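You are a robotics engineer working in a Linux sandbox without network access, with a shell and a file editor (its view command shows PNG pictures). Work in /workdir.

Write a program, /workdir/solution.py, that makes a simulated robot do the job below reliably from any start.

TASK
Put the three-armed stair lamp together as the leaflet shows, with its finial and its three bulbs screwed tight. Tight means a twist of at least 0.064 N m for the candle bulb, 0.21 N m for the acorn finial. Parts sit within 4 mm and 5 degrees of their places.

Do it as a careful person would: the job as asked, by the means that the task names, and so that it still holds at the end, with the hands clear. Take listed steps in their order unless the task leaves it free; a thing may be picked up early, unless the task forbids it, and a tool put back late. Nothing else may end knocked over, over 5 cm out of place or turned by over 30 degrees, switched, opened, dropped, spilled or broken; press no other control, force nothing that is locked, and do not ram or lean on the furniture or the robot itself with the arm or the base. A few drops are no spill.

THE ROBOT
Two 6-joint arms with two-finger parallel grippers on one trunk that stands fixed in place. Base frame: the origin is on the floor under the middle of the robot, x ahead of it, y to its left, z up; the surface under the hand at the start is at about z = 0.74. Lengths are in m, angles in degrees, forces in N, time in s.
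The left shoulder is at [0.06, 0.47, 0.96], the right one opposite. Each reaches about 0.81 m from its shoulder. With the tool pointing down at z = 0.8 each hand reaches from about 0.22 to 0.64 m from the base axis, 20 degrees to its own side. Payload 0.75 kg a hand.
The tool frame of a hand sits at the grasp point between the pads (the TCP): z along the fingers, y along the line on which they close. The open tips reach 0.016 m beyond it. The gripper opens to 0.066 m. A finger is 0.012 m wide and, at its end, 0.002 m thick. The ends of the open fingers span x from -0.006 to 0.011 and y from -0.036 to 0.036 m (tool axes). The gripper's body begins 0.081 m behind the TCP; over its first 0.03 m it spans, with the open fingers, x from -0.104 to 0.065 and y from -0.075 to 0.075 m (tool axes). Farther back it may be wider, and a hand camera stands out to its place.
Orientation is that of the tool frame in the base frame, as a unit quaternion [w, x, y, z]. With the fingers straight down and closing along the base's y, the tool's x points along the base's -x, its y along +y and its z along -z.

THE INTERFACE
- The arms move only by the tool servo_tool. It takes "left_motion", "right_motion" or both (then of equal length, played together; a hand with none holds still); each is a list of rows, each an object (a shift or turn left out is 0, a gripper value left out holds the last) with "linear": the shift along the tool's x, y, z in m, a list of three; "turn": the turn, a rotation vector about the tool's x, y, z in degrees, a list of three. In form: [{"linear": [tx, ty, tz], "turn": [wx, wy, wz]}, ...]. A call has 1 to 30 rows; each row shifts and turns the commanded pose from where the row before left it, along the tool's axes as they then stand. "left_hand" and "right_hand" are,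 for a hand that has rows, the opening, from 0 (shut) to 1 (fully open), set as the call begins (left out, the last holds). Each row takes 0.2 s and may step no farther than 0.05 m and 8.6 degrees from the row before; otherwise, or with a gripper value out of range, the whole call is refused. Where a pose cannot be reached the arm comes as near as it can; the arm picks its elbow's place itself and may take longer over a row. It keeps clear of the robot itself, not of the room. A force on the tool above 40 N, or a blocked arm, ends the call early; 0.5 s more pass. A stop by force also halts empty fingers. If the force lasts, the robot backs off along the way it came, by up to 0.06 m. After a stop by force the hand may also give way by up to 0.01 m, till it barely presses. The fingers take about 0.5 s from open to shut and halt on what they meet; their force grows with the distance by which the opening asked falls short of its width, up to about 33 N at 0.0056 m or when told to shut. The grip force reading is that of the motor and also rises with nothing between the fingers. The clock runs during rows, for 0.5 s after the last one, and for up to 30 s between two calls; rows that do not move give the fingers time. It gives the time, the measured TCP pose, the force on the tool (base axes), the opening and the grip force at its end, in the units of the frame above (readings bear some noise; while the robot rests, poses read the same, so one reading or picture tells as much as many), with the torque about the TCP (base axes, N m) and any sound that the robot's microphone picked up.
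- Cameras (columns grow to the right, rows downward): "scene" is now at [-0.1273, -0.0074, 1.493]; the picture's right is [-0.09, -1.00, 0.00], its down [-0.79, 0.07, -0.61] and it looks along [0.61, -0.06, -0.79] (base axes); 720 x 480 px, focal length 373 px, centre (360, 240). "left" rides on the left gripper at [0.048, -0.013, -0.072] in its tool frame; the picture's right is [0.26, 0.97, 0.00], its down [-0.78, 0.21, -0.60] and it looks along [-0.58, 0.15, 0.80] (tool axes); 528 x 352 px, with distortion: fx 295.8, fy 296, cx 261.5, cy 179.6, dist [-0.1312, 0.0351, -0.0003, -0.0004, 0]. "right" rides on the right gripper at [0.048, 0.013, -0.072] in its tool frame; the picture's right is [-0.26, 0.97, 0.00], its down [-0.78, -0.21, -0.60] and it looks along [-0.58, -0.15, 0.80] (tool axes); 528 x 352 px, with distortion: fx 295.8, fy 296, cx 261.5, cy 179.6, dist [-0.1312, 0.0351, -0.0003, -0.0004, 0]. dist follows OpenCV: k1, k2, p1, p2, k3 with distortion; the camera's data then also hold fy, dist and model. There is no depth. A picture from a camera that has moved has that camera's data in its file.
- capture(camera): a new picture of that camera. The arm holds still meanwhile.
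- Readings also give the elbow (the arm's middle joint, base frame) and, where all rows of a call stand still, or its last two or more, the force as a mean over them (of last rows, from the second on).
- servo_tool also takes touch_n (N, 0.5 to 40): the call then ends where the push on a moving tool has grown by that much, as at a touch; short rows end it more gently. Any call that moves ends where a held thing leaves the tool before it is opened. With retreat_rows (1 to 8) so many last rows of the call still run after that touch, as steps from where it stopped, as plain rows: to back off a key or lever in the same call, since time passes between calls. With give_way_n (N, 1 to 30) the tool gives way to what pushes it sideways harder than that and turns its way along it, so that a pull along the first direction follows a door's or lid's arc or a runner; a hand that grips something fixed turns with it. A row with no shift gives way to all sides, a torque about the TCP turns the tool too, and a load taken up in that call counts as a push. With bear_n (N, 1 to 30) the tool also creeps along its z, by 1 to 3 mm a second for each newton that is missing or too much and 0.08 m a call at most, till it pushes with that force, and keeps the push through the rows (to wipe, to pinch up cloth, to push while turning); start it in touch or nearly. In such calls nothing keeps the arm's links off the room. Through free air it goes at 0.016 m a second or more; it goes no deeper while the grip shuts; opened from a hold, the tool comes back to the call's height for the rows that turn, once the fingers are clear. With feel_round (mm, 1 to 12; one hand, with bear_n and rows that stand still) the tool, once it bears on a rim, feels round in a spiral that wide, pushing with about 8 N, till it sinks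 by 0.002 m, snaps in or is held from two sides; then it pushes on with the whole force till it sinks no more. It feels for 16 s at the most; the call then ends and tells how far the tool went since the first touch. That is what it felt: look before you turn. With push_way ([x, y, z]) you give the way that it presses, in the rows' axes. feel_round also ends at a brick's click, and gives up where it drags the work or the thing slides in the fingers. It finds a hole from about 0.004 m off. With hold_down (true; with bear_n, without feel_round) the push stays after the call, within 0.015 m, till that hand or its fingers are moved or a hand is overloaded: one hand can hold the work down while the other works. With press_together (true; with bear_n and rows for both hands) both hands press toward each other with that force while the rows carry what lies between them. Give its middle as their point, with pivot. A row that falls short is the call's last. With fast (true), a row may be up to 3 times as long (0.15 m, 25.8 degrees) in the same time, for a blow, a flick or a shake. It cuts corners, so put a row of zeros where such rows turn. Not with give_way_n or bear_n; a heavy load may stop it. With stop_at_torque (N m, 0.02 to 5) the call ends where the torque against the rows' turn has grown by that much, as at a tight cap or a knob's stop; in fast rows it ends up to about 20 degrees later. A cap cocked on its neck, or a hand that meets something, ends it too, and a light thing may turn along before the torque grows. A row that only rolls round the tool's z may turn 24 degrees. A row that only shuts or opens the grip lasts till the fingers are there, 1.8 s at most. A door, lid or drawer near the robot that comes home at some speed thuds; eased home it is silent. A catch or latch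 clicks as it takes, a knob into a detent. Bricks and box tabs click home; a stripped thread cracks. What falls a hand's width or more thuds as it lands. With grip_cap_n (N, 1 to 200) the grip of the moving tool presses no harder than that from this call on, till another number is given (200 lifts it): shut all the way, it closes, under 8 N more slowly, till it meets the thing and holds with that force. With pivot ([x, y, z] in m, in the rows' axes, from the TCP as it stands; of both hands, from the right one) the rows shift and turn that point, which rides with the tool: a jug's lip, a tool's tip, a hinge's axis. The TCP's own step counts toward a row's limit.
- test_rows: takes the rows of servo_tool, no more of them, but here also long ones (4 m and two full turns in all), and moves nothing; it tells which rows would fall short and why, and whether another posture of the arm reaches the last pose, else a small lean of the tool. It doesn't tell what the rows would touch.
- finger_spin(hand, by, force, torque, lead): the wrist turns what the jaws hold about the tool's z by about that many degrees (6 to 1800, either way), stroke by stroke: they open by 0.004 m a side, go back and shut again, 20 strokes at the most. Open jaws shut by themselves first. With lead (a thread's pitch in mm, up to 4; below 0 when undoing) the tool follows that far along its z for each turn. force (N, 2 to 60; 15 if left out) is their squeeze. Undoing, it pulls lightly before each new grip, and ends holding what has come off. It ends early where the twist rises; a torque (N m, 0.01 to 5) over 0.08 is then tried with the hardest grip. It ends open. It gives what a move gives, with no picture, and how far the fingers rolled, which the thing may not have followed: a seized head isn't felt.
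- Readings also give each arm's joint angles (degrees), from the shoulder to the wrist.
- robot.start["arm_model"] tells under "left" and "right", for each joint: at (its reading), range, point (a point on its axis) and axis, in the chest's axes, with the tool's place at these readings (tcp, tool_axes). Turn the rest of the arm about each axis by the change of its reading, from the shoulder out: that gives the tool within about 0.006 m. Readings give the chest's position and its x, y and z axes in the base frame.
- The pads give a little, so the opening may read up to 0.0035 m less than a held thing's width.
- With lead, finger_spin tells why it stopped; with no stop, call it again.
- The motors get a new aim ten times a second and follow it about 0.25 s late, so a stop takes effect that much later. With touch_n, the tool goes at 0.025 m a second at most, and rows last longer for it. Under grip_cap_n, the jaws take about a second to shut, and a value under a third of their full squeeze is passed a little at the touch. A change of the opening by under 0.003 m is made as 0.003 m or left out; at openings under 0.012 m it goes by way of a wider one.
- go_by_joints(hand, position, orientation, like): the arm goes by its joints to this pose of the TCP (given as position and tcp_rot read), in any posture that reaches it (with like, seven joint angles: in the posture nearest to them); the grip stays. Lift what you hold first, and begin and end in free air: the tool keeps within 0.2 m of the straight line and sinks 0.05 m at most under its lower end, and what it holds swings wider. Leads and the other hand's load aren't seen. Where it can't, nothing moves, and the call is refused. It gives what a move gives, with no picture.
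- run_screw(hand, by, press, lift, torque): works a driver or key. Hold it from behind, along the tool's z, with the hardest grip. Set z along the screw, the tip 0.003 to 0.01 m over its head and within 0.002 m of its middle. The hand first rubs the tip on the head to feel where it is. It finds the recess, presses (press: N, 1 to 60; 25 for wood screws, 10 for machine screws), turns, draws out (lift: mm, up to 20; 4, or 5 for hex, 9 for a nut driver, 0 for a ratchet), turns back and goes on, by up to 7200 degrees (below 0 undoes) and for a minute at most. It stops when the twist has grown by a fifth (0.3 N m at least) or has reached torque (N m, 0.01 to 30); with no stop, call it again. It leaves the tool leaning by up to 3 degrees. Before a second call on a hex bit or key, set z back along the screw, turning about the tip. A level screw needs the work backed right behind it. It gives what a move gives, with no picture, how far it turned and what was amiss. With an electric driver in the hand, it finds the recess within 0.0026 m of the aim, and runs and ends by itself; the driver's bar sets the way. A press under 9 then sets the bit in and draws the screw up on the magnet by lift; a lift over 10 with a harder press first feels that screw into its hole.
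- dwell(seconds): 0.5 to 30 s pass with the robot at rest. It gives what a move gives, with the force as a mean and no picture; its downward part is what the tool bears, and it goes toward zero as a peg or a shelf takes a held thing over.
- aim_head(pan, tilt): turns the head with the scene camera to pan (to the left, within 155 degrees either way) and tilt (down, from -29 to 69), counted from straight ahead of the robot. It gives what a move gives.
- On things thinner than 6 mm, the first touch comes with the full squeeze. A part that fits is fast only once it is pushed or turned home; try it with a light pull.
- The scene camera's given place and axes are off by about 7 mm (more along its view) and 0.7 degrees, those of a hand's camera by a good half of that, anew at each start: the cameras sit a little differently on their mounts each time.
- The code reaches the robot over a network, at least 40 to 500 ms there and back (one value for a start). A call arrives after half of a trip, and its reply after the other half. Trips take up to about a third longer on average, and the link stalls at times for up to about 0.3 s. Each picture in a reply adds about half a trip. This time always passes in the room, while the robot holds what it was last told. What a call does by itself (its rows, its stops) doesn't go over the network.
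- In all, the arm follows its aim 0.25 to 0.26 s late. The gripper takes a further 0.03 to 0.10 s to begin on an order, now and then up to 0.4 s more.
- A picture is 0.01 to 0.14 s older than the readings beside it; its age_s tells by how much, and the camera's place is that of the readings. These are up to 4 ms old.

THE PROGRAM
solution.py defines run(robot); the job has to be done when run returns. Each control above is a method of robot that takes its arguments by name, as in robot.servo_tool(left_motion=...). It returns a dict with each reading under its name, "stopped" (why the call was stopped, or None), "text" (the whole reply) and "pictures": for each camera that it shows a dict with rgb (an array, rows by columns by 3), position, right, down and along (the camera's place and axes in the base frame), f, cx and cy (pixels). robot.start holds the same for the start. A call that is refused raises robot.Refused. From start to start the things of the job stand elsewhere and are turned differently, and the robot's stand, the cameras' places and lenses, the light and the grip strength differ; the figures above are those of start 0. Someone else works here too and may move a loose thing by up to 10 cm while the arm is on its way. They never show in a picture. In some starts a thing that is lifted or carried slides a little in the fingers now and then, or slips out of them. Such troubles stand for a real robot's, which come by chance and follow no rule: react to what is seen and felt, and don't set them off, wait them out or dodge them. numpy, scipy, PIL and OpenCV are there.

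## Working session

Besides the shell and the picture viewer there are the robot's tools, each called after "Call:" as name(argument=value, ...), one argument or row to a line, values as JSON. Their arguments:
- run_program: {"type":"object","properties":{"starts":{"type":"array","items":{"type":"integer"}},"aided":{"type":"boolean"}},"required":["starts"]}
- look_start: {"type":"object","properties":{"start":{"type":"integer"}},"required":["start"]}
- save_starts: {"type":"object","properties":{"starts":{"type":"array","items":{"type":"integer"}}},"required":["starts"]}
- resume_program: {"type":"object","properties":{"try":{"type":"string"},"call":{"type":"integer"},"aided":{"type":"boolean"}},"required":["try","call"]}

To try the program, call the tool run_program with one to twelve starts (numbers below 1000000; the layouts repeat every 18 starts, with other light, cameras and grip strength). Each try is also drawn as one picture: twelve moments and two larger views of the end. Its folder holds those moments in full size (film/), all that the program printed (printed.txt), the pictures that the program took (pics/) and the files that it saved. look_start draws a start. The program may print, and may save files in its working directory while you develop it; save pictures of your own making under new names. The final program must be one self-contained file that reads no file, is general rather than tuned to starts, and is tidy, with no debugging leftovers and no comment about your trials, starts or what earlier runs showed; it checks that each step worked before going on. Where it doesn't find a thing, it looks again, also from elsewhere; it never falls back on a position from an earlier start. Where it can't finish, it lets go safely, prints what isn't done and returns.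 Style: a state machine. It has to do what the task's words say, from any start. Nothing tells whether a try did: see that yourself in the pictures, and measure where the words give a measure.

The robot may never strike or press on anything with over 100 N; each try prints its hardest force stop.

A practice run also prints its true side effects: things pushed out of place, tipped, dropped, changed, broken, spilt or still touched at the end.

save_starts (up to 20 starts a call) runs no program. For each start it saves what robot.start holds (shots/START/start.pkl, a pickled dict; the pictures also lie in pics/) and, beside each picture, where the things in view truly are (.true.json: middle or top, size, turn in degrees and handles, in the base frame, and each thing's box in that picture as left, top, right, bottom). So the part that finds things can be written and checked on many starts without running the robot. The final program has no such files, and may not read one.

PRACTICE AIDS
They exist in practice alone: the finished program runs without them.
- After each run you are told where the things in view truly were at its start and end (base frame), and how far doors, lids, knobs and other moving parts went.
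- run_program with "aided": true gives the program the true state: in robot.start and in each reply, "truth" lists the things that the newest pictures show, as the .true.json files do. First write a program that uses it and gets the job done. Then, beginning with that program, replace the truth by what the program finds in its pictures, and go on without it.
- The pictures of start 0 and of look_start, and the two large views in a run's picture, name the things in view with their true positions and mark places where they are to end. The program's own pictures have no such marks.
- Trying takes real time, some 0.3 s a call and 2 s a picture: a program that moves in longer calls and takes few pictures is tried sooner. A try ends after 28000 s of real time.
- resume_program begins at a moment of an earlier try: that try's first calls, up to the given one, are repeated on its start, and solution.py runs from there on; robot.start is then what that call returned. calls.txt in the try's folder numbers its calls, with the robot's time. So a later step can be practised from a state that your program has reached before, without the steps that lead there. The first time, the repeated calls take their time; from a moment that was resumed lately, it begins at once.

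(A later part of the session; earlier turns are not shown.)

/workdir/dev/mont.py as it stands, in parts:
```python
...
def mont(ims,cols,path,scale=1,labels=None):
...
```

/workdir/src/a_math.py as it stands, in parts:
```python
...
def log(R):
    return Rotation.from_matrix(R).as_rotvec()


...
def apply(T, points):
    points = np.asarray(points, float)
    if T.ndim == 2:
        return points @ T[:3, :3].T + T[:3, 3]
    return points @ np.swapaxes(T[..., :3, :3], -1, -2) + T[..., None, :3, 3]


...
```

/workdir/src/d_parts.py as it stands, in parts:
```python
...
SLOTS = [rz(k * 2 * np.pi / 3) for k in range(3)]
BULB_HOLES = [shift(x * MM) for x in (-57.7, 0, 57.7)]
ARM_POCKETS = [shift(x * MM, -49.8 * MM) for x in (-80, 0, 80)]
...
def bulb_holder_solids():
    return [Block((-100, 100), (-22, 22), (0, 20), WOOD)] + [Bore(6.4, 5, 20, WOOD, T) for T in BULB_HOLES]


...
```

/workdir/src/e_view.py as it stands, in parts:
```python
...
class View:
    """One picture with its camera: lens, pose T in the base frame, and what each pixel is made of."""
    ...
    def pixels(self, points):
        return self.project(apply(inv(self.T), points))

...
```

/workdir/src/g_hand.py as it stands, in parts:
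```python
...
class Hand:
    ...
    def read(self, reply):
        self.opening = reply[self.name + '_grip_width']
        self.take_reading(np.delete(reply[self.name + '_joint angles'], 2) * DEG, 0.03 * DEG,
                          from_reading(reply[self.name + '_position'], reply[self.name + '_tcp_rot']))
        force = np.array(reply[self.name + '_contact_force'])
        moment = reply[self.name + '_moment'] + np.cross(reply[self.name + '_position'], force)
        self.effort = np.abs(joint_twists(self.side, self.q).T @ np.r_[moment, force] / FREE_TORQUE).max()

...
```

```bash
cd /workdir && cat src/l_job.py dev/aid.py exp/aided.py exp/main.py build.sh dev/lg.py dev/ov.py dev/mock.py dev/resume.sh
```

```text
# ---------------------------------------------------------------- the job

class Assembly:
    """The job as a state machine: each state is a method that gives the next state, or None at the end."""

    STEPS = ('arm', 'cover', 'column', 'finial', 'bulb', 'shade')
    MOST_SETBACKS = 25

    def __init__(self, robot):
        self.world = World(robot)
        self.foot = self.world.all('foot')[0]
        self.thing = self.goals = self.move = self.grasp = self.setting = None
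        self.keep_free, self.setbacks = [], 0

    def run(self, state):
        while state:
            try:
                say('STATE', state.__name__)
                state = state()
            except Trouble as trouble:
                say('TROUBLE', trouble)
                print(f'Setback: {trouble}.')
                self.setbacks += 1
                state = self.recover if self.setbacks < self.MOST_SETBACKS else None

    # -- what is done

    def in_lamp(self, thing):
        return thing.known and thing.seat is not None and thing.seat.parent.kind.name in ('foot', 'arm')

    def is_set(self, thing):
        """Whether a part sits in the lamp well enough for the next step."""
        if not self.in_lamp(thing):
            return False
        off = inv(thing.seat.T) @ thing.T
        if thing.kind.torque and not thing.tight:
            return off[2, 3] < thing.seat.depth + 2 * MM and lean(off) < 20 * DEG
        slack = 11 * MM if thing.kind.name == 'arm' else 3.5 * MM
        return off[2, 3] < slack and norm(off[:2, 3]) < 4.5 * MM and lean(off) < 6 * DEG

    def free_places(self, thing):
        name = thing.kind.name
        parents = self.world.all('arm') if name in ('bulb', 'shade') else [self.foot]
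        others = [other for other in self.world.all(name) if other is not thing and self.in_lamp(other)]
        places = [place for parent in parents for place in lamp_places(name, parent)
                  if all(gap(place.T, other.T)[0] > 40 * MM for other in others)]
        apart = [norm(place.T[:2, 3] - thing.T[:2, 3]) for place in places]
        for place, distance in zip(places, apart):
            place.cost = 15 * (max(apart) - distance) * (name != 'arm')
        return places

    # -- states

    def get_ready(self):
        """Parks the arms and looks over the table."""
        for hand in self.world.hands:
            hand.jump(PARKED)
        self.world.call('aim_head', pan=0, tilt=50)
        self.survey()
        return self.calibrate

    def calibrate(self):
        """Lets each hand's camera see its own fingers and the table, which shows how the arm's readings err."""
        world = self.world
        for hand in world.hands:
            for x, y, yaw, pitch in ((0.3, 0.3, -0.5, 0), (0.36, 0.16, -0.9, 0.2)):
                world.travel(hand, hand.postures(shift(x, y * hand.side, 1.0) @ tool_facing(yaw * hand.side, pitch))[0])
                world.find_fingers(hand, world.picture(hand))
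                world.look(hand)
            world.park(hand)
        return self.choose_job

    def survey(self):
        return self.choose_job

    def choose_job(self):
        world = self.world
        if not all(thing.known for thing in world.things if len(thing.kind.grasps)):
            return self.survey
        self.keep_free = []
        if not any(self.in_lamp(thing) for thing in world.things):
            site = Site(world)
            say('site', site.place.T[:2, 3] / MM, 'cost', site.cost, site.reached, [t.kind.name for t in site.in_the_way])
            self.keep_free = site.keep_free
            if site.in_the_way:
                return self.pick(site.in_the_way, self.stopovers)
            if not site.reached:
                return self.pick([self.foot], lambda foot: [site.place])
        for name in self.STEPS:
            for self.thing in world.all(name):
                if self.is_set(self.thing) and self.thing.kind.torque and not self.thing.tight:
                    return self.screw if self.thing.checked else self.inspect
            loose = [thing for thing in world.all(name) if not self.is_set(thing)]
            if loose:
                return self.pick(loose, self.free_places)
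        return None

    def stopovers(self, thing):
        return stopovers(self.world, thing, self.world.obstacles(but=[thing]) + self.keep_free)

    def pick(self, things, goals_of):
        """Chooses the easiest of these things and the first move toward its goals."""
        for self.thing in things:
            if not self.thing.checked:
                return self.inspect
        plans = [(*first_move(self.world, thing, goals_of(thing), self.keep_free), thing) for thing in things]
        cost, self.move, self.thing = min(plans, key=lambda plan: plan[0])
        if not np.isfinite(cost):
            raise Trouble(f'no way to move the {self.thing.kind.name}')
        return self.take

    def inspect(self):
        self.thing.checked = True
        return self.choose_job

    def take(self):
        self.grasp = Grasp(self.world, self.thing, self.move.source, self.move.grasp)
        self.grasp.approach()
        self.grasp.close()
        if self.thing is self.foot:
            return self.slide_foot
        self.grasp.lift()
        return self.set_down

    def slide_foot(self):
        foot = self.foot
        self.grasp.drag(self.move.target.place)
        self.grasp.release(self.move.target.place)
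        level = shift(*foot.T[:2, 3], TABLE_Z) @ rz(heading(foot.T[:3, 0]))
        foot.pull(level, (0.1, 0.1, 1e3), (1e3, 1e3, 0.1), shift(*foot.T[:3, 3]))
        return self.choose_job

    def set_down(self):
        self.setting = Setting(self.grasp, [self.move.target.place])
        self.setting.arrive()
        self.setting.enter()
        self.setting.lower()
        return self.let_go

    def let_go(self):
        place = self.setting.place
        self.grasp.release(place)
        self.thing.seat = place if place.parent else None
        return self.choose_job

    def screw(self):
        world, thing, kind = self.world, self.thing, self.thing.kind
        options = [Access(world, hand, thing, Place(thing.seat.local, thing.parent), world.obstacles(but=[thing])) for hand in world.hands]
        for access in options:
            access.cost += np.where(kind.pitch == 0, (access.q[:, 5] / (60 * DEG)) ** 2, np.inf)
        access = min(options, key=lambda a: np.nanmin(a.cost))
        if not np.isfinite(np.nanmin(access.cost)):
            raise Trouble(f'no hand reaches the {kind.name} from above')
        grasp, hand = Grasp(world, thing, access, np.nanargmin(access.cost)), access.hand
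        spin = grasp.relation[:3, :3]
        grasp.tool = lambda back=0.0: pose(access.tools[np.nanargmin(access.cost)][:3, :3], apply(thing.T, grasp.point) + (9 * MM + back) * UP)
        grasp.approach()
        for _ in range(4):
            r = world.call('finger_spin', hand=hand.name, by=720, force=30 if kind.name == 'finial' else 15, torque=kind.torque, lead=kind.lead)
            say('spin', [l for l in r['text'].split('\n') if not l.startswith(('left_', 'right_', 'chest', 'head'))], hand.q / DEG, hand.T[:3, 3] / MM)
            hand.lose_aim()
            thing.loosen(2, (1, 1, 4), thing.level_frame)
            world.look(hand, [thing])
            say('now', (inv(thing.seat.T) @ thing.T)[:3, 3] / MM, lean(thing.T) / DEG, truth_near(thing), truth_near(self.foot))
            if 'twist' in r['text']:
                break
        thing.tight = True
        hand.set_opening(0.05)
        hand.glide(hand.T @ shift(z=-60 * MM), 10 * MM)
        return self.choose_job

    def recover(self):
        return None


def run(robot):
    job = Assembly(robot)
    job.run(job.get_ready)


# ---- development aids
NAMES = {'lamp foot': 'foot', 'lamp arm': 'arm', 'fluted shade': 'shade', 'hub cover': 'cover', 'turned column': 'column',
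         'candle bulb': 'bulb', 'acorn finial': 'finial', 'bulb holder': 'bulb holder', 'arm holder': 'arm holder',
         'leaflet': 'leaflet'}
NOTES = []


def say(*words):
    NOTES.append(('say', len(REC.calls), ' '.join(str(np.round(w, 2)) if isinstance(w, (float, np.ndarray)) else str(w) for w in words)))


def note_fit(self, view, thing, fit):
    if fit is not None:
        J = thing.against(view.camera)
        c = adjoint(inv(thing.level_frame) @ thing.T)
        NOTES.append(('fit', len(REC.calls), self.things.index(thing), thing.kind.name, fit.support, fit.edges, c @ fit.step,
                      np.sqrt(np.diag(c @ J @ self.belief.P @ J.T @ c.T)), inv(view.T) @ fit.T))


_look = World.look


def _look_noted(self, hand=None, first=()):
    view = _look(self, hand, first)
    NOTES.append(('look', len(REC.calls), hand.name if hand else 'scene', view.T.copy(),
                  [(i, t.kind.name, t.T.copy(), view.outcome.get(t, '-')) for i, t in enumerate(self.things) if t.known],
                  [(h.T.copy(), h.opening, h.offset.value.copy()) for h in self.hands]))
    return view


World.look = _look_noted


def from_truth(world):
    view = world.picture()
    world.mask_robot(view)
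    for t in REC.calls[-1][2]['truth'] + [x for x in REC.start.get('truth', []) if x['name'] == 'leaflet']:
        name = NAMES.get(t['name'])
        thing = next((x for x in world.all(name) if not x.known), None)
        if thing is None:
            continue
        c, yaw, kind = np.array(t['centre']), t['yaw'] * DEG, thing.kind
        if name == 'leaflet':
            options = [shift(c[0], c[1], TABLE_Z) @ rz(yaw + np.pi / 2) @ kind.rests[0]]
        elif name == 'foot':
            options = [shift(c[0], c[1], TABLE_Z) @ rz(yaw + np.pi / 2) @ kind.rests[0]]
        elif name == 'arm':
            options = [shift(*c) @ rz(yaw) @ pose(r[:3, :3]) @ shift(*-kind.shape.centre) for r in kind.rests
                       if abs(lean(r) / DEG - t['tilt']) < 20]
        elif name in ('bulb', 'finial'):
            options = [shift(c[0], c[1], TABLE_Z) @ rz(yaw + k * np.pi / 12) @ kind.rests[0] for k in range(24)]
        else:
            options = [shift(c[0], c[1], TABLE_Z) @ rz(yaw) @ kind.rests[0]]
        scores = []
        for T in options:
            thing.put(T)
            fit = best_fit(view, kind.shape, T, thing.covariance((.1, .1, 3), (5, 5, 1), thing.level_frame), [], kind.is_round, world.rng) if len(options) > 1 else None
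            scores.append(fit.support * min(fit.edges, 30) if fit else 0)
        thing.put(options[np.argmax(scores)])
        thing.loosen((4, 4, 5) if name == 'arm' else (0.1, 0.1, 15 if name in ('bulb', 'finial') else 1), (3, 3, 1.5 if name == 'arm' else .1), thing.level_frame)
        thing.known = thing.checked = True
    leaflet = world.all('leaflet')[0]
    if not leaflet.known:
        say('no leaflet')


def dev_run(robot, main):
    global REC
    import traceback
    np.set_printoptions(precision=2, suppress=True, linewidth=200)
    REC = Recorder(robot)
    try:
        main(REC)
    except Exception:
        say(traceback.format_exc())
        print(traceback.format_exc().splitlines()[-1][:200])
    finally:
        REC.save(notes=NOTES)


def _fake_module():
    import sys, types
    m = types.ModuleType(__name__); m.__dict__.update(globals()); sys.modules[__name__] = m


def checkpoint(obj, w):
    import pickle, io
    _fake_module()
    names = {id(w.robot): ('robot', ''), id(w.open_fingers): ('fingers', '')}
    for k, kind in w.kinds.items():
        names[id(kind)], names[id(kind.shape)] = ('kind', k), ('shape', k)
    class P(pickle.Pickler):
        def persistent_id(self, o): return names.get(id(o))
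    with open(f'ckpt_{len(REC.calls) + RESUMED_AT}.pkl', 'wb') as f:
        P(f).dump(obj)


RESUMED_AT, RESUME = 0, None


def restore(robot):
    import pickle, io, base64, zlib
    _fake_module()
    kinds, fingers = catalogue(), Shape(finger_solids())
    class U(pickle.Unpickler):
        def persistent_load(self, k):
            return robot if k[0] == 'robot' else fingers if k[0] == 'fingers' else kinds[k[1]] if k[0] == 'kind' else kinds[k[1]].shape
        def find_class(self, module, name):
            return globals()[name] if name in globals() and not module.startswith(('numpy', 'builtins')) else super().find_class(module, name)
    return U(io.BytesIO(zlib.decompress(base64.b64decode(RESUME)))).load()


def truth_near(thing):
    t = next((c[2]['truth'] for c in REC.calls[::-1] if c[0] == 'capture' and 'truth' in c[2]), [])
    return [(x['centre'], x['yaw'], x['tilt'], x['foot_top_z']) for x in t if NAMES.get(x['name']) == thing.kind.name and norm(x['centre'] - thing.middle) < .04]


def force(hand):
    return next(np.array(c[2][hand.name + '_contact_force']) for c in REC.calls[::-1] if c[0] != 'capture')


def _setting_say(self, what):
    say(' ', what, np.r_[self.off, self.height] / MM, 'virtual', (self.place.T[:3, :3].T @ (apply(self.hand.frames(self.hand.rest)[-1], self.peg) - self.spot(0))) / MM,
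        'tilt', log(self.spin.T @ (inv(self.place.T) @ self.thing.T)[:3, :3]) / DEG, 'F', force(self.hand), 'e', round(self.hand.effort, 1))


Setting.say = _setting_say


def _survey(self):
    if not self.foot.known:
        from_truth(self.world)
        leaf = self.world.all('leaflet')[0]
        if not leaf.known:
            leaf.put(shift(0.57, max(0.03, self.foot.T[1, 3]), TABLE_Z)); leaf.known = True
            leaf.loosen((.1, .1, 2), (15, 30, .1), leaf.level_frame)
        self.world.find_table(self.world.look())
    return self.choose_job


Assembly.survey = _survey


_choose = Assembly.choose_job


def choose_job(self):
    checkpoint(self, self.world)
    return _choose(self)


Assembly.choose_job = choose_job


def main(robot):
    job = restore(robot) if RESUME else Assembly(robot)
    job.run(job.choose_job if RESUME else job.get_ready)


def run(robot):
    dev_run(robot, main)
#!/bin/bash
# build.sh [main.py]: development build; without argument the final program (dev-only lines dropped)
cd /workdir
if [ -n "$1" ]; then cat src/*.py dev/rec.py dev/aid.py "$@" > solution.py; else cat src/*.py | grep -vE '^\s*(say|note_fit|self\.say)\(' > solution.py; fi
python3 -m py_compile solution.py && rm -rf __pycache__
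# lg.py RUN [from [to]] [-f] [-c]: prints notes ; -f fits too ; -c calls too
import sys,pickle,glob,numpy as np
np.set_printoptions(precision=2,suppress=True,linewidth=220)
a=[x for x in sys.argv[1:] if not x.startswith('-')]
d=glob.glob(f'/workdir/runs/*{a[0]}')[-1]; L=pickle.load(open(d+'/log.pkl','rb'))
lo=int(a[1]) if len(a)>1 else 0; hi=int(a[2]) if len(a)>2 else 10**6
out=[]
S=np.array([np.pi/180]*3+[1e-3]*3)
for n in L['notes']:
    if not lo<=n[1]<=hi: continue
    if n[0]=='say': out.append((n[1],1,f'{n[1]} {n[2]}'))
    elif n[0]=='fit' and '-f' in sys.argv: out.append((n[1],1,f'{n[1]}   fit {n[3]}#{n[2]} s{n[4]:.2f} n{n[5]} {np.round(n[6]/S,1)} sig {np.round(n[7]/S,1)}'))
if '-c' in sys.argv:
    for i,(name,kw,r) in enumerate(L['calls']):
        if not lo<=i+1<=hi: continue
        if isinstance(r,str): s='REFUSED '+r
        elif name=='capture': s=kw['camera']
        else:
            h=kw.get('hand') or ('left' if 'left_motion' in kw else 'right')
            rows=kw.get(h+'_motion',[])
            s=f"{h} rows{len(rows)} {({k:v for k,v in kw.items() if 'motion' not in k and k not in('hand','position','orientation','like')})} t{r['time']:.0f} p{np.array(r[h+'_position'])*1e3} F{np.array(r[h+'_contact_force'])} M{np.array(r[h+'_moment'])} w{r[h+'_grip_width']*1e3:.1f} g{r[h+'_finger_force']:.0f} {r['stopped'] or ''}"
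            if name not in('servo_tool','go_by_joints','dwell','aim_head') or 'sound' in r['text'] or '-t' in sys.argv: s+=' | '+r['text'].split('\n')[0][:400]
        out.append((i+1,0,f'{i+1} > {name} {s}'))
for o in sorted(out,key=lambda o:o[:2]): print(o[2])
# ov.py RUN calls(list expr) [cols] [scale] [-n no overlay]: pictures with believed edges -> tmp/a.png
import sys,pickle,glob,os
sys.path.insert(0,'/workdir/dev'); from mont import mont
for f in sorted(glob.glob('/workdir/src/[a-e]_*.py')): exec(open(f).read())
a=[x for x in sys.argv[1:] if not x.startswith('-')]
d=glob.glob(f'/workdir/runs/*{a[0]}')[-1]; L=pickle.load(open(d+'/log.pkl','rb'))
want=eval(a[1]); cols=int(a[2]) if len(a)>2 else 2; sc=float(a[3]) if len(a)>3 else 1
kinds=catalogue(); looks={n[1]:n for n in L['notes'] if n[0]=='look'}
ims=[];labs=[]
files=dict(zip([i+1 for i,c in enumerate(L['calls']) if c[0]=='capture'],[f for f in sorted(glob.glob(d+'/pics/*.png'),key=lambda f:int(os.path.basename(f).split('_')[0])) if not os.path.basename(f).startswith('000')]))
for c in want:
    if c>len(L['calls']) or L['calls'][c-1][0]!='capture': continue
    cam=L['calls'][c-1][1]['camera']; p=dict(L['calls'][c-1][2]['pictures'][cam])
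    p['rgb']=cv2.imread(files[c])[:,:,::-1]
    im=cv2.resize(np.ascontiguousarray(p['rgb']),None,fx=sc,fy=sc,interpolation=cv2.INTER_CUBIC if sc>1 else cv2.INTER_AREA)
    if c in looks and '-n' not in sys.argv:
        n=looks[c]; v=View(p,n[3],np.array([137.,150,124]))
        for i,name,T,o in n[4]:
            ct=Contour(v,kinds[name].shape,T,[(kinds[m].shape,U) for j,m,U,_ in n[4] if j!=i and norm(U[:3,3]-T[:3,3])<.25],spacing=4)
            col={True:(0,255,0),False:(255,0,0),None:(255,0,255),'-':(0,128,255)}[o]
            for x,y in ct.found: im[min(int((y+.5)*sc),im.shape[0]-1),min(int((x+.5)*sc),im.shape[1]-1)]=col
    if cam!='scene': im=im[::-1,::-1]
    crop=[x for x in sys.argv if x.startswith('-x')]
    if crop: x0,y0,x1,y1=[int(float(t)*sc) for t in crop[0][2:].split(',')]; im=im[y0:y1,x0:x1]
    ims.append(im); labs.append(f'{c} {cam}')
mont(ims,cols,'/workdir/tmp/a.png',1,labs); print(labs)
# kinematic stand-in: replays no pictures, only checks that the code runs
import pickle,sys,time,json
exec(open('/workdir/solution.py').read())
class Mock:
    class Refused(Exception): pass
    def __init__(s,n):
        s.start=pickle.load(open(f'/workdir/shots/{n}/start.pkl','rb')); s.last={k:v for k,v in s.start.items() if k!='pictures'}
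        t=json.load(open(f'/workdir/shots/{n}/pics/000_scene.true.json')); s.truth=t['things'] if isinstance(t,dict) else t
        s.q={h:np.delete(s.start[h+'_joint angles'],2)*DEG for h in('left','right')}; s.side=dict(left=1,right=-1)
        s.aim={h:s.q[h]-SAG for h in s.q}; s.mount={h:inv(links(s.side[h],s.q[h])[-1])@from_picture(s.start['pictures'][h]) for h in s.q}
    def set(s,h,aim): s.aim[h]=aim; s.q[h]=np.clip(s.q[h],aim+SAG-FRICTION,aim+SAG+FRICTION)
    def reply(s):
        for h,q in s.q.items():
            T=links(s.side[h],q)[-1]; s.last.update({h+'_position':T[:3,3].round(4),h+'_tcp_rot':np.roll(Rotation.from_matrix(T[:3,:3]).as_quat(),1).round(3),h+'_joint angles':np.insert(q/DEG,2,0).round(1)})
        return dict(s.last)
    def go_by_joints(s,hand,position,orientation,like): s.set(hand,np.delete(like,2)*DEG); return s.reply()
    def aim_head(s,**k): return s.reply()
    def dwell(s,**k): return s.reply()
    def finger_spin(s,**k): return dict(s.reply(),text="twist")
    def servo_tool(s,**k):
        for h in s.q:
            if h+'_hand' in k: s.last[h+'_grip_width']=k[h+'_hand']*.066 or (s.last[h+'_grip_width']-.023 if s.last[h+'_grip_width']<.0659 else .057)
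            for r in k.get(h+'_motion',[]):
                if norm(r['linear'])>.05 or norm(r.get('turn',0))>8.6: raise s.Refused('row too long')
                T=links(s.side[h],s.aim[h])[-1]@pose(exp(np.array(r.get('turn',[0,0,0]))*DEG),r['linear']); Q=postures(s.side[h],T); s.set(h,Q[np.argmin(np.abs(Q-s.aim[h]).sum(1))])
        return s.reply()
    width=.025
    def capture(s,camera):
        p=dict(s.start['pictures'][camera])
        if camera!='scene':
            T=links(s.side[camera],s.q[camera])[-1]@s.mount[camera]; p.update(position=T[:3,3],right=T[:3,0],down=T[:3,1],along=T[:3,2],rgb=np.zeros_like(p['rgb'])+np.uint8([137,150,124]))
        return dict(pictures={camera:p},truth=s.truth)
World.measure=lambda *a:True
if __name__=='__main__':
    import os; os.chdir('/workdir/tmp'); t=time.time()
    if len(sys.argv)>2: import cProfile,pstats; cProfile.run('run(Mock(int(sys.argv[1])))','p.prof'); pstats.Stats('p.prof').sort_stats('cumtime').print_stats(25)
    else: run(Mock(int(sys.argv[1])))
    for n in NOTES:
        if n[0]=='say': print(n[1],n[2])
    print(time.time()-t)
#!/bin/bash
# resume.sh RUN CALL : append that checkpoint to the dev solution.py
python3 - "$1" "$2" <<'P'
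import sys,glob,base64,zlib
d=glob.glob(f'/workdir/runs/*{sys.argv[1]}')[-1]
b=base64.b64encode(zlib.compress(open(f'{d}/ckpt_{sys.argv[2]}.pkl','rb').read())).decode()
open('/workdir/solution.py','a').write(f'\nRESUMED_AT, RESUME = {sys.argv[2]}, "{b}"\n')
P
```

```bash
cd /workdir && python3 dev/lg.py 015_start36 | cut -c1-260 | tail -50; echo ======; python3 dev/lg.py 015_start22 | cut -c1-260 | tail -25
```

```text
0 STATE get_ready
5 STATE calibrate
21 STATE choose_job
21 site [340.  40.] cost 11.8 False ['bulb', 'bulb']
21 STATE take
21 take bulb 12 right pitch 52.5 yaw 0.0 cost 0.99 [ 58.49  57.29  62.   -11.21  92.3  -21.93]
29 settled [ 0.04  0.23 -0.19  0.75  0.07 -0.47]
30 grip 25.5 27.0
32 in hand [ 0.38  0.36 -0.13  0.83  0.22  0.86] sag [-0.01  1.76  0.37  0.08 -0.12 -0.17]
32 STATE set_down
32 put bulb on bulb holder [ 439.81 -308.78  746.5 ] cost 1.25 [ 37.02  56.77  67.63 -29.56 100.48 144.78]
35   seen [ 2.94 -1.42 33.22] virtual [ 2.72 -2.66 33.64] tilt [-0.33 -1.59 -0.4 ] F [-3.3 -2.1  0.7] e 0.5
37   seen [ 0.34  1.24 24.97] virtual [-0.06  0.01 25.36] tilt [ 0.   -0.71 -0.05] F [-2.6 -1.8  0.3] e 0.5
41   hover [ 0.24  0.13 16.37] virtual [ 0.24  0.16 16.37] tilt [ 0.38 -0.25 -0.2 ] F [0.  0.6 3.6] e 0.9
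42   pressed [-0.08  1.03 16.1 ] virtual [0.   0.02 8.51] tilt [ 0.43 -0.88 -0.35] F [-4.9 -2.5 10.4] e 1.9
43   seen [ 0.32  1.59 15.75] virtual [ 0.2  -0.88  8.55] tilt [-0.28 -1.47 -0.35] F [-4.9 -2.5 10.4] e 1.9
44   wiggled [-0.56  1.14 16.08] virtual [ 0.05  0.08 12.78] tilt [ 0.28 -0.2   0.46] F [-1.4  0.5  5.4] e 1.2
45   seen [ 0.25  1.94 15.69] virtual [ 0.67 -0.59 13.08] tilt [-0.33 -1.38  0.46] F [-1.4  0.5  5.4] e 1.2
47   seen [ 0.27  1.71 25.71] virtual [ 0.12  0.42 25.9 ] tilt [-0.67 -1.84  0.68] F [ 1.   0.6 -1.7] e 0.3
49   seen [ 2.11  1.52 25.64] virtual [ 1.87  0.52 25.84] tilt [-0.13 -0.31  0.1 ] F [ 4.3  2.6 -1.7] e 0.6
54   hover [ 0.06  0.22 16.24] virtual [ 0.06  0.26 16.24] tilt [ 0.78  0.51 -0.19] F [3.5 1.8 2.9] e 1.1
55   pressed [ 0.75  0.36 16.01] virtual [-0.01  0.02  8.5 ] tilt [ 1.29  0.25 -0.14] F [-3.5 -1.5 12.6] e 2.6
56   seen [ 0.26  1.59 15.97] virtual [-0.59 -0.24  8.42] tilt [ 1.06  0.86 -0.07] F [-3.5 -1.5 12.6] e 2.6
57   wiggled [ 0.49  0.05 16.2 ] virtual [ 0.04  0.06 12.99] tilt [ 0.12 -0.23 -0.04] F [-4.  -3.   6.9] e 1.2
58   seen [ 0.24  1.6  15.86] virtual [-0.38  0.11 13.1 ] tilt [ 0.05  0.42 -0.07] F [-4.  -3.   6.9] e 1.2
60   seen [ 0.31  0.67 25.09] virtual [ 0.24 -0.71 25.61] tilt [-0.52  0.49  0.06] F [ 1.6  1.4 -1.5] e 0.4
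61   seen [ 0.45  0.72 25.2 ] virtual [ 0.29 -0.66 25.64] tilt [-0.51  0.48  0.04] F [ 1.6  1.4 -1.5] e 0.4
66   hover [-0.1   0.37 16.41] virtual [-0.1   0.4  16.41] tilt [ 0.53  1.43 -0.24] F [1.1 1.2 4.9] e 1.3
67   pressed [-0.97  1.35 16.47] virtual [-0.01  0.01  8.51] tilt [ 0.78  0.98 -0.15] F [-3.2 -1.4 13.7] e 2.9
68   seen [ 0.11  1.93 15.78] virtual [ 0.71 -0.92  8.5 ] tilt [ 0.24 -0.58 -0.18] F [-3.2 -1.4 13.7] e 2.9
69   wiggled [-0.14  0.56 16.46] virtual [ 0.04  0.07 12.8 ] tilt [0.41 0.09 0.19] F [-1.5  0.4  5.6] e 1.2
70   seen [ 0.36  1.83 15.78] virtual [ 0.36 -0.12 12.96] tilt [ 0.28 -0.4   0.18] F [-1.5  0.4  5.6] e 1.2
72   seen [ 1.08  0.91 25.74] virtual [ 1.1  -0.36 26.17] tilt [-0.3  -0.91  0.54] F [ 3.5  2.8 -3.2] e 0.7
74   seen [ 0.83  2.31 25.21] virtual [ 0.59  0.99 25.84] tilt [ 0.15  0.18 -0.08] F [ 3.9  1.9 -2.5] e 0.6
81   hover [ 0.16  0.39 16.53] virtual [ 0.15  0.43 16.53] tilt [ 1.49  0.98 -0.41] F [3.1 1.  7.6] e 2.1
82   pressed [-0.99  1.63 15.88] virtual [-0.01  0.02  8.51] tilt [ 1.64  0.71 -0.3 ] F [-3.4 -1.2 15.9] e 3.4
83   seen [-0.29  2.19 15.66] virtual [ 0.58 -1.1   8.74] tilt [ 0.62 -0.64 -0.34] F [-3.4 -1.2 15.9] e 3.4
84   wiggled [-0.82  0.62 15.96] virtual [ 0.04  0.07 12.67] tilt [0.25 0.24 0.18] F [-0.2 -0.7  9.7] e 2.2
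85   seen [-0.34  2.04 15.81] virtual [ 0.44  0.02 12.88] tilt [ 0.12 -0.46  0.17] F [-0.2 -0.7  9.7] e 2.2
87   seen [ 0.35  0.55 22.46] virtual [ 0.2  -0.89 22.68] tilt [-0.63 -0.69 -0.08] F [ 1.2  0.9 -2.9] e 0.5
87 TROUBLE the bulb does not find its way in
87 STATE recover
======
31 settled [ 0.13  0.45  0.15  0.26 -0.75  0.47]
32 grip 25.2 27.0
34 in hand [ 0.72  2.64 -0.16 -2.53  0.58 -0.17] sag [-0.17  1.92  0.57  0.2   0.11 -0.07]
34 STATE set_down
34 put bulb on None [ 561.71 -410.    750.96] cost 0.7 [ 6.74 43.31 82.66  2.04 60.02  1.54]
38   seen [-0.01 -0.98 42.17] virtual [-43.02  -1.24   2.1 ] tilt [0.06 0.93 0.01] F [ 3.9  0.4 -1.7] e 0.5
41   seen [-0.01 -3.2  15.22] virtual [-15.1   -1.99   1.12] tilt [-0.38  0.68 -0.33] F [-2.9 -0.4  0.5] e 0.5
45   hover [0.02 0.59 5.41] virtual [-5.39  0.59  0.6 ] tilt [-0.5   1.46 -0.52] F [1.  0.4 1.2] e 0.4
46   pressed [ 0.11  0.61 -1.32] virtual [ 1.58  0.   -0.11] tilt [-0.5   0.74 -0.46] F [-4.4 -1.7  4.6] e 0.8
47   seen [ 0.11  0.73 -2.33] virtual [ 2.56  0.01 -0.16] tilt [-0.41 -1.07 -0.43] F [-4.4 -1.7  4.6] e 0.8
47 STATE let_go
51 released True [1.36 6.8  1.89] 0.97 [([0.525, -0.416, 0.753], -89.0, 86, [0.733, 0.773])]
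51 STATE choose_job
51 site [330.  90.] cost 6.96 False []
51 STATE take
51 take foot 3 left pitch 30.0 yaw 345.0 cost 0.36 [ 42.02  32.64  89.11 -18.95  31.39  38.39]
63 settled [-0.17 -0.09 -0.13  0.31 -0.02  0.34]
64 grip 7.8 7.6
64 STATE slide_foot
64 drag [-172.14  -25.97   -0.  ] -5.88 [-3.9  2.5  1.2]
66 drag [-153.66  -31.06   -0.  ] -6.09 [10.6 -3.  -3.5]
68 drag [-123.31  -28.94   -0.  ] -6.0 [ 9.6  0.  -2.7]
70 drag [-90.45 -22.7   -0.  ] -4.07 [ 7.8  0.2 -3.6]
71 TROUBLE the left hand was stopped: stopped in row 9 (left hand): the held thing left the tool; the commanded pose is now the measured one
71 STATE recover
```

```bash
cd /workdir && python3 dev/lg.py 015_start31 | cut -c1-260 | tail -14; echo ======; python3 dev/lg.py 015_start34 | cut -c1-260 | tail -12; ls runs/015_start36 runs/015_start36/film
```

```text
61 put cover on None [450. 610. 740.] cost 0.0 [-19.61  30.89 105.     0.21  43.55  -6.49]
66   seen [ 2.57 -0.83 43.57] virtual [ 2.49 -0.73 44.12] tilt [ 0.75 -0.43 -0.35] F [ 1.5 -0.7 -0.6] e 0.5
68   seen [-1.44 -1.04 12.98] virtual [-1.51 -0.83 13.27] tilt [ 0.01 -0.11  0.02] F [-0.3 -0.8 -0.8] e 0.3
71   hover [0.3  0.19 4.87] virtual [0.3  0.19 4.87] tilt [-0.5   0.61 -0.08] F [-2.2 -0.8 -0.2] e 0.5
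72   pressed [3.44 1.16 0.18] virtual [-0.   -0.   -2.13] tilt [ 0.05 -0.22 -0.01] F [0.3 1.  1.6] e 0.4
73   seen [ 3.39  1.23 -0.  ] virtual [ 0.01  0.04 -2.14] tilt [ 0.11 -0.19 -0.01] F [0.3 1.  1.6] e 0.4
73 STATE let_go
77 released True [3.64 0.7  0.11] 0.33 [([0.456, 0.609, 0.754], -9.0, 0, [0.74, 0.768])]
77 STATE choose_job
77 site [340. 100.] cost 9.57 False ['arm']
77 STATE take
77 take arm 8 left pitch 0.0 yaw 195.0 cost 0.1 [ 38.95  17.42 122.79  -1.17  38.03 105.01]
81 TROUBLE the arm is not where it was
81 STATE recover
======
39   seen [ 0.    0.24 15.48] virtual [-0.36  0.26 15.59] tilt [-0.68 -0.67 -0.26] F [-2.6  0.7 -1. ] e 0.6
44   hover [-0.52 -0.15  4.71] virtual [-0.52 -0.15  4.71] tilt [-0.19 -0.2  -0.21] F [ 1.  -0.7 -0.7] e 0.3
45   pressed [-0.87  0.05 -0.39] virtual [-0.    0.   -2.29] tilt [-0.11 -0.1  -0.2 ] F [-0.8  0.2  4.6] e 1.1
46   seen [-1.06  0.25 -0.39] virtual [-0.09  0.09 -2.28] tilt [-0.27 -0.14 -0.21] F [-0.8  0.2  4.6] e 1.1
46 STATE let_go
50 released True [-1.43 -0.05 -0.45] 0.28 [([0.509, -0.468, 0.78], -135.0, 0, [0.74, 0.82])]
50 STATE choose_job
50 site [330. -60.] cost 10.42 False ['finial']
50 STATE take
50 take finial 15 left pitch 90.0 yaw 0.0 cost 0.35 [ 58.93  53.4   62.26   2.5   64.98 -16.55]
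56 TROUBLE the finial is not where it was
56 STATE recover
runs/015_start36:
calls.txt
ckpt_21.pkl
film
film.png
log.pkl
pics
printed.txt
solution.py

runs/015_start36/film:
00_0s.png
01_7s.png
02_15s.png
03_28s.png
04_41s.png
05_54s.png
06_62s.png
07_74s.png
08_88s.png
09_101s.png
10_114s.png
11_127s.png
```

```bash
cd /workdir && python3 dev/ov.py 015_start36 "[35,37,43,47]" 2 1.5
```

```text
['35 right', '37 right', '43 right', '47 right']
```

View /workdir/tmp/a.png

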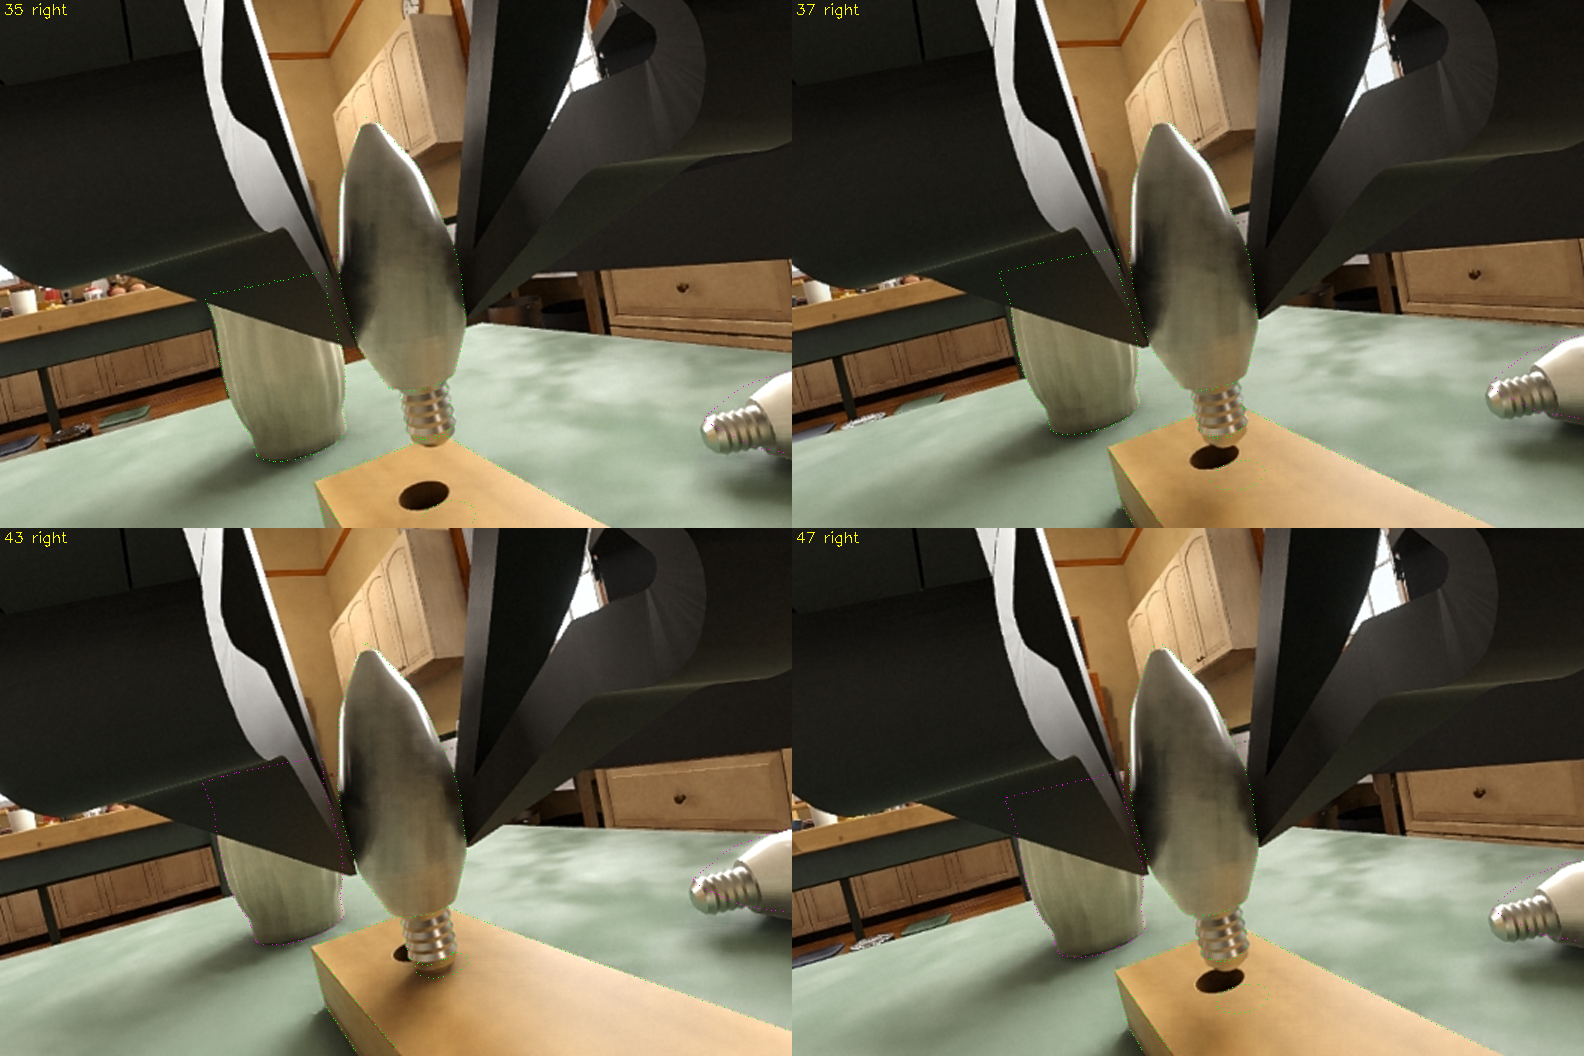

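```bash
cd /workdir && cat > tmp/h1.py <<'E'
import sys,pickle,glob,os
for f in sorted(glob.glob('/workdir/src/[a-e]_*.py')): exec(open(f).read())
np.set_printoptions(precision=1,suppress=True,linewidth=200)
def views(run):
    d=glob.glob(f'/workdir/runs/*{run}')[-1]; L=pickle.load(open(d+'/log.pkl','rb'))
    looks={n[1]:n for n in L['notes'] if n[0]=='look'}
    files=dict(zip([i+1 for i,c in enumerate(L['calls']) if c[0]=='capture'],[f for f in sorted(glob.glob(d+'/pics/*.png'),key=lambda f:int(os.path.basename(f).split('_')[0])) if not os.path.basename(f).startswith('000')]))
    for c,n in looks.items():
        cam=L['calls'][c-1][1]['camera']; p=dict(L['calls'][c-1][2]['pictures'][cam]); p['rgb']=cv2.imread(files[c])[:,:,::-1]
        yield c,cam,View(p,n[3],np.array([137.,150,124])),n,L
if __name__=='__main__':
  for run in ['015_start36','012_start18','012_start20']:
    for c,cam,v,n,L in views(run):
        for i,name,T,o in n[4]:
            if name=='bulb holder' and o is True and cam!='scene':
                g=np.mgrid[-0.11:0.11:0.00025,-0.03:0.03:0.00025].transpose(1,2,0)
                P=apply(T,np.concatenate([g,np.full(g.shape[:2]+(1,),0.020)],-1).reshape(-1,3))
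                px=v.pixels(P).reshape(g.shape).astype(np.float32)
                im=cv2.remap(v.rgb,px,None,cv2.INTER_LINEAR)
                dark=((im.astype(int).sum(2)<200)&(im.astype(int).sum(2)>5)&(im[...,0]>im[...,2]*1.3)).astype(np.uint8)
                k,lab,st,cen=cv2.connectedComponentsWithStats(dark)
                print(run,c,[(np.round(cen[j][::-1]*.25-[110,30],1).tolist(),(st[j,2:4]*.25).tolist()) for j in range(1,k) if 1200<st[j,4]<3500])
E
python3 tmp/h1.py; grep -n "holder" dev/geo.py dev/G.json | head; python3 - <<'E'
import json
t=json.load(open('/workdir/shots/0/pics/000_scene.true.json'))
for x in (t['things'] if isinstance(t,dict) else t):
    if 'holder' in x['name'] or 'bulb' in x['name']: print(x)
E
```

```text
015_start36 16 [([-102.9, -23.6], [17.25, 18.75]), ([-69.5, -0.2], [10.75, 11.25]), ([0.3, -0.0], [11.75, 11.5]), ([70.7, -0.9], [11.5, 11.5])]
015_start36 19 [([-69.1, -0.6], [11.5, 12.0]), ([1.6, -1.5], [53.0, 84.25])]
015_start36 26 [([-69.4, -1.3], [10.5, 12.75])]
015_start36 28 []
015_start36 32 [([-105.7, -12.2], [34.75, 8.25]), ([-69.1, -1.8], [9.75, 12.5])]
015_start36 35 [([70.1, 0.1], [13.0, 13.0])]
015_start36 37 [([70.1, 0.2], [13.0, 13.0])]
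015_start36 43 [([55.6, 6.0], [13.25, 12.25])]
015_start36 45 [([54.9, 7.3], [15.75, 14.75])]
015_start36 47 [([69.7, 0.1], [13.0, 12.75])]
015_start36 49 [([69.8, 0.2], [13.25, 13.0])]
015_start36 56 [([55.2, 6.5], [13.75, 12.75])]
015_start36 58 [([55.3, 6.2], [13.25, 11.5])]
015_start36 60 [([69.5, 0.2], [13.0, 12.75])]
015_start36 61 [([69.6, 0.2], [13.0, 13.0])]
015_start36 68 [([55.0, 7.1], [15.0, 14.75])]
015_start36 70 [([55.0, 6.9], [14.0, 13.75])]
015_start36 72 [([69.6, 0.1], [12.75, 13.0])]
015_start36 74 [([69.3, 0.7], [13.0, 13.0])]
015_start36 83 [([54.3, 7.3], [14.75, 13.5])]
015_start36 85 [([47.3, 27.6], [13.5, 38.75]), ([54.3, 7.5], [15.75, 13.75])]
015_start36 87 []
012_start18 20 [([20.6, -16.4], [16.25, 24.0]), ([50.5, -21.7], [14.5, 25.25]), ([93.8, -22.1], [17.75, 30.0])]
012_start18 26 [([49.7, 23.2], [7.0, 71.5]), ([70.1, -0.3], [12.5, 12.75])]
012_start18 31 [([71.0, -1.0], [11.0, 11.75])]
012_start18 37 [([-5.7, -3.0], [54.0, 10.0]), ([31.6, 4.5], [36.75, 16.5])]
012_start18 39 [([-61.6, 6.6], [31.5, 14.0]), ([0.6, -1.4], [10.75, 12.5])]
dev/geo.py:10: bholder=dict(hy=60,hr=5.5),
dev/geo.py:11: aholder=dict(t=8,px=80,py=-50,ow=15,iw=9,h=35,sy=10,sw=6,sh=12))
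dev/geo.py:32:    if n=='bholder':
dev/geo.py:37:    if n=='aholder':
dev/G.json:1:{"foot": {"r1": 69.648, "z1": 7.111, "r2": 70.154, "z2": 7.054, "r3": 56.025, "z3": 15.414, "r4": 55.713, "z4": 15.785, "r5": 21.89, "z5": 25.556, "r6": 14.781, "z6": 38.378, "r7": 14.295, "z7": 47.762, "r8": 12.381, "z8": 54.245, "r9": 29.12, "z9": 54.925, "hr": 37.888, "h0": 61.116, "h1": 87.317, "rod": 3.821, "p0": 12.72, "p1": 28.695, "pw": 8.006, "nw": 4.786, "nz": 75.366}, "cover": {"z1": 4.481, "r2": 30.027, "z2": 7.052, "r3": 12.391, "z3": 14.954, "r4": 12.696, "z4": 24.328, "r5": 10.892, "hole": 4.303}, "column": {"r0": 13.864, "z1": 3.396, "r2": 9.49, "z2": 10.432, "r3": 12.648, "z3": 33.971, "r4": 8.513, "z4": 50.572, "r5": 13.043, "z5": 55.749, "r6": 13.837, "hole": 4.334}, "finial": {"r4": 14.402, "r0": 9.71, "z1": 3.832, "r2": 6.556, "z2": 5.824, "r3": 13.346, "z3": 10.052, "z4": 17.453, "r5": 12.934, "z5": 26.122, "r6": 7.976, "z6": 33.667, "hole": 4.257}, "bulb": {"r4": 13.463, "r0": 2.626, "z1": 0.964, "r1": 4.298, "z2": 13.623, "r2": 7.924, "r3": 12.303, "z3": 23.294, "z4": 35.658, "r5": 12.863, "z5": 43.695, "r6": 8.833, "z6": 60.388, "r7": 2.009, "z7": 71.619}, "shade": {"r0": 22.803, "z1": 9.978, "r1": 23.328, "r2": 27.54, "z2": 22.441, "r3": 29.01, "z3": 34.174, "r4": 28.584, "z4": 53.248, "r5": 27.187, "z5": 64.873, "r6": 29.546, "wall": 2.692}, "arm": {"bx0": -95.972, "bx1": -80.333, "bw": 7.797, "bz0": -50.706, "bz1": -29.876, "tr": 4.087, "tz": -35.356, "x1": -60.48, "x2": -42.015, "z2": -58.629, "x3": -16.269, "z3": -59.781, "x4": -1.096, "z4": -51.706, "cr": 26.829, "c0": -30.039, "c1": -21.345, "cb": -39.535, "sr": 10.565, "hole": 6.341, "cw": 1.81, "cf": -29.026, "cq": 10.564}, "bholder": {"hy": 57.728, "hr": 6.426}, "aholder": {"t": 6.715, "px": 79.991, "py":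 -49.768, "ow": 15.138, "iw": 9.039, "h": 34.062, "sy": 9.245, "sw": 6.087, "sh": 11.396}}
{'name': 'candle bulb', 'centre': [0.349, 0.032, 0.753], 'size': [0.027, 0.027, 0.074], 'yaw': -142.0, 'tilt': 86, 'foot_top_z': [0.735, 0.771], 'box': [314, 265, 331, 291]}
{'name': 'candle bulb', 'centre': [0.326, -0.117, 0.753], 'size': [0.027, 0.027, 0.074], 'yaw': -102.0, 'tilt': 86, 'foot_top_z': [0.737, 0.769], 'box': [371, 275, 403, 287]}
{'name': 'candle bulb', 'centre': [0.331, -0.273, 0.753], 'size': [0.027, 0.027, 0.074], 'yaw': -106.0, 'tilt': 86, 'foot_top_z': [0.735, 0.771], 'box': [443, 264, 459, 286]}
{'name': 'bulb holder', 'centre': [0.44, -0.25, 0.75], 'size': [0.2, 0.044, 0.02], 'yaw': -90.0, 'tilt': 0, 'foot_top_z': [0.74, 0.76], 'box': [392, 229, 474, 252]}
{'name': 'arm holder', 'centre': [0.489, 0.286, 0.757], 'size': [0.236, 0.138, 0.035], 'yaw': -89.0, 'tilt': 0, 'foot_top_z': [0.74, 0.775], 'box': [170, 217, 271, 268]}
```

```bash
cd /workdir && sed -i 's/for x in (-57.7, 0, 57.7)/for x in (-70, 0, 70)/; s/Bore(6.4, 5, 20/Bore(6.5, 5, 20/' src/d_parts.py && cat dev/det0.py exp/x4.py dev/rec.py dev/mont.py; python3 - <<'E'
import sys,cv2,glob
sys.path.insert(0,'/workdir/dev'); from mont import mont
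fs=[sorted(glob.glob(f'/workdir/runs/012_start{n}/pics/004*'))[0] for n in (18,20,24,26,29,32)]
mont([cv2.imread(f)[:,:,::-1] for f in fs],2,'/workdir/tmp/a.png',1,fs)
E
```

```text
# detector on saved starts (arms in the way)
import sys,glob,pickle,json,time
sys.path.insert(0,'/workdir/dev'); from mont import mont
for f in sorted(glob.glob('/workdir/src/*.py'))+['/workdir/dev/aid.py']: exec(open(f).read())
World.note=lambda *a:None
_k=catalogue(); catalogue=lambda:_k
class R:
    class Refused(Exception): pass
    def __init__(s,n): s.start=pickle.load(open(f'/workdir/shots/{n}/start.pkl','rb'))
    def capture(s,camera): return dict(pictures={camera:s.start['pictures'][camera]})
def draw(w,v,sc=2):
    im=cv2.resize(v.rgb,None,fx=sc,fy=sc,interpolation=cv2.INTER_CUBIC)
    for t in w.known():
        for x,y in Contour(v,t.shape,t.T,w.in_front_of(v,t,t.T),1.5).found: im[min(int((y+.5)*sc),im.shape[0]-1),min(int((x+.5)*sc),im.shape[1]-1)]=(255,0,255)
    return im
if __name__=='__main__':
  ims=[]
  for n in map(int,sys.argv[1:]):
    r=R(n); w=World(r); t0=time.time(); v=w.picture(); w.mask_robot(v); w.find_table(v); s=Search(w,v,[])
    tr=json.load(open(f'/workdir/shots/{n}/pics/000_scene.true.json')); tr=tr['things'] if isinstance(tr,dict) else tr
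    out=[]
    for t in w.things:
        q,fit=s.best(t)
        if q>.4: s.adopt(t,fit)
        d=min([norm((np.array(x['centre'])-t.middle)[:2]) for x in tr if NAMES.get(x['name'])==t.kind.name],default=9) if t.known else 9
        out.append(f"{t.kind.name[:4]} {q:.2f}/{d*1e3:.0f}")
    print(n,' '.join(out),f'{time.time()-t0:.0f}s'); ims.append(draw(w,v)[300:760,180:1340])
  mont(ims,2,'/workdir/tmp/a.png',0.85)


def main(robot):
    w = World(robot)
    for hand in w.hands:
        hand.jump(np.array([5, -25, 115, 0, 80, 0]) * DEG)
    w.call('aim_head', pan=0, tilt=50)
    from_truth(w)
    if not w.all('leaflet')[0].known:
        leaf = w.all('leaflet')[0]
        leaf.put(shift(0.57, max(0.03, w.all("foot")[0].T[1, 3]), TABLE_Z)); leaf.known = True
    for hand in w.hands:
        mine = [t for t in w.known() if t.kind.holds_any and (t.middle[1] > 0.04) == (hand.side > 0)]
        for k, thing in enumerate(sorted(mine, key=lambda t: -abs(t.middle[1]))):
            views = w.viewpoints(hand, thing.middle, [thing])
            if not views:
                say('no view', thing.kind.name, thing.middle); continue
            try:
                w.travel(hand, views[0][1])
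            except Trouble as e:
                say(e); continue
            if k == 0:
                w.find_fingers(hand, w.picture(hand))
            w.look(hand)
            say('view', thing.kind.name, w.things.index(thing), views[0][0])
        w.park(hand)


Kind.holds_any = property(lambda k: len(k.grasps) > 0)


def run(robot):
    dev_run(robot, main)


# ---- development recorder
import pickle as _pickle


class Recorder:
    def __init__(self, robot):
        self._robot, self.start, self.Refused, self.calls = robot, robot.start, robot.Refused, []

    def __getattr__(self, name):
        def call(**kw):
            try:
                reply = getattr(self._robot, name)(**kw)
            except self.Refused as error:
                self.calls.append((name, kw, str(error)))
                raise
            kept = dict(reply)
            if kept.get('pictures'):
                kept['pictures'] = {c: {**p, 'rgb': None} for c, p in kept['pictures'].items()}
            self.calls.append((name, kw, kept))
            return reply
        return call

    def save(self, **more):
        _pickle.dump(dict(start=self.start, calls=self.calls, **more), open('log.pkl', 'wb'))
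import sys,pickle,cv2,numpy as np
def mont(ims,cols,path,scale=1,labels=None):
    ims=[i.copy() for i in ims]
    if scale!=1: ims=[cv2.resize(i,None,fx=scale,fy=scale,interpolation=cv2.INTER_CUBIC if scale>1 else cv2.INTER_AREA) for i in ims]
    H=max(i.shape[0] for i in ims); W=max(i.shape[1] for i in ims)
    rows=(len(ims)+cols-1)//cols
    out=np.zeros((rows*H,cols*W,3),np.uint8)
    for k,i in enumerate(ims):
        if i.ndim==2: i=np.dstack([i]*3)
        if labels is not None: i=np.ascontiguousarray(i); cv2.putText(i,str(labels[k]),(3,14),0,0.5,(255,255,0),1)
        out[k//cols*H:k//cols*H+i.shape[0],k%cols*W:k%cols*W+i.shape[1]]=i
    cv2.imwrite(path,out[:,:,::-1])
if __name__=='__main__':
    L=pickle.load(open(sys.argv[1],'rb')); idx=eval(sys.argv[2]); cols=int(sys.argv[3]); sc=float(sys.argv[4]) if len(sys.argv)>4 else 1
    mont([L[i]['pic']['rgb'] if L[i]['cam']=='scene' else L[i]['pic']['rgb'][::-1,::-1] for i in idx],cols,'tmp/a.png',sc,[f"{i} {L[i]['tag']}" for i in idx])Traceback (most recent call last):
  File "<stdin>", line 3, in <module>
IndexError: list index out of range
```

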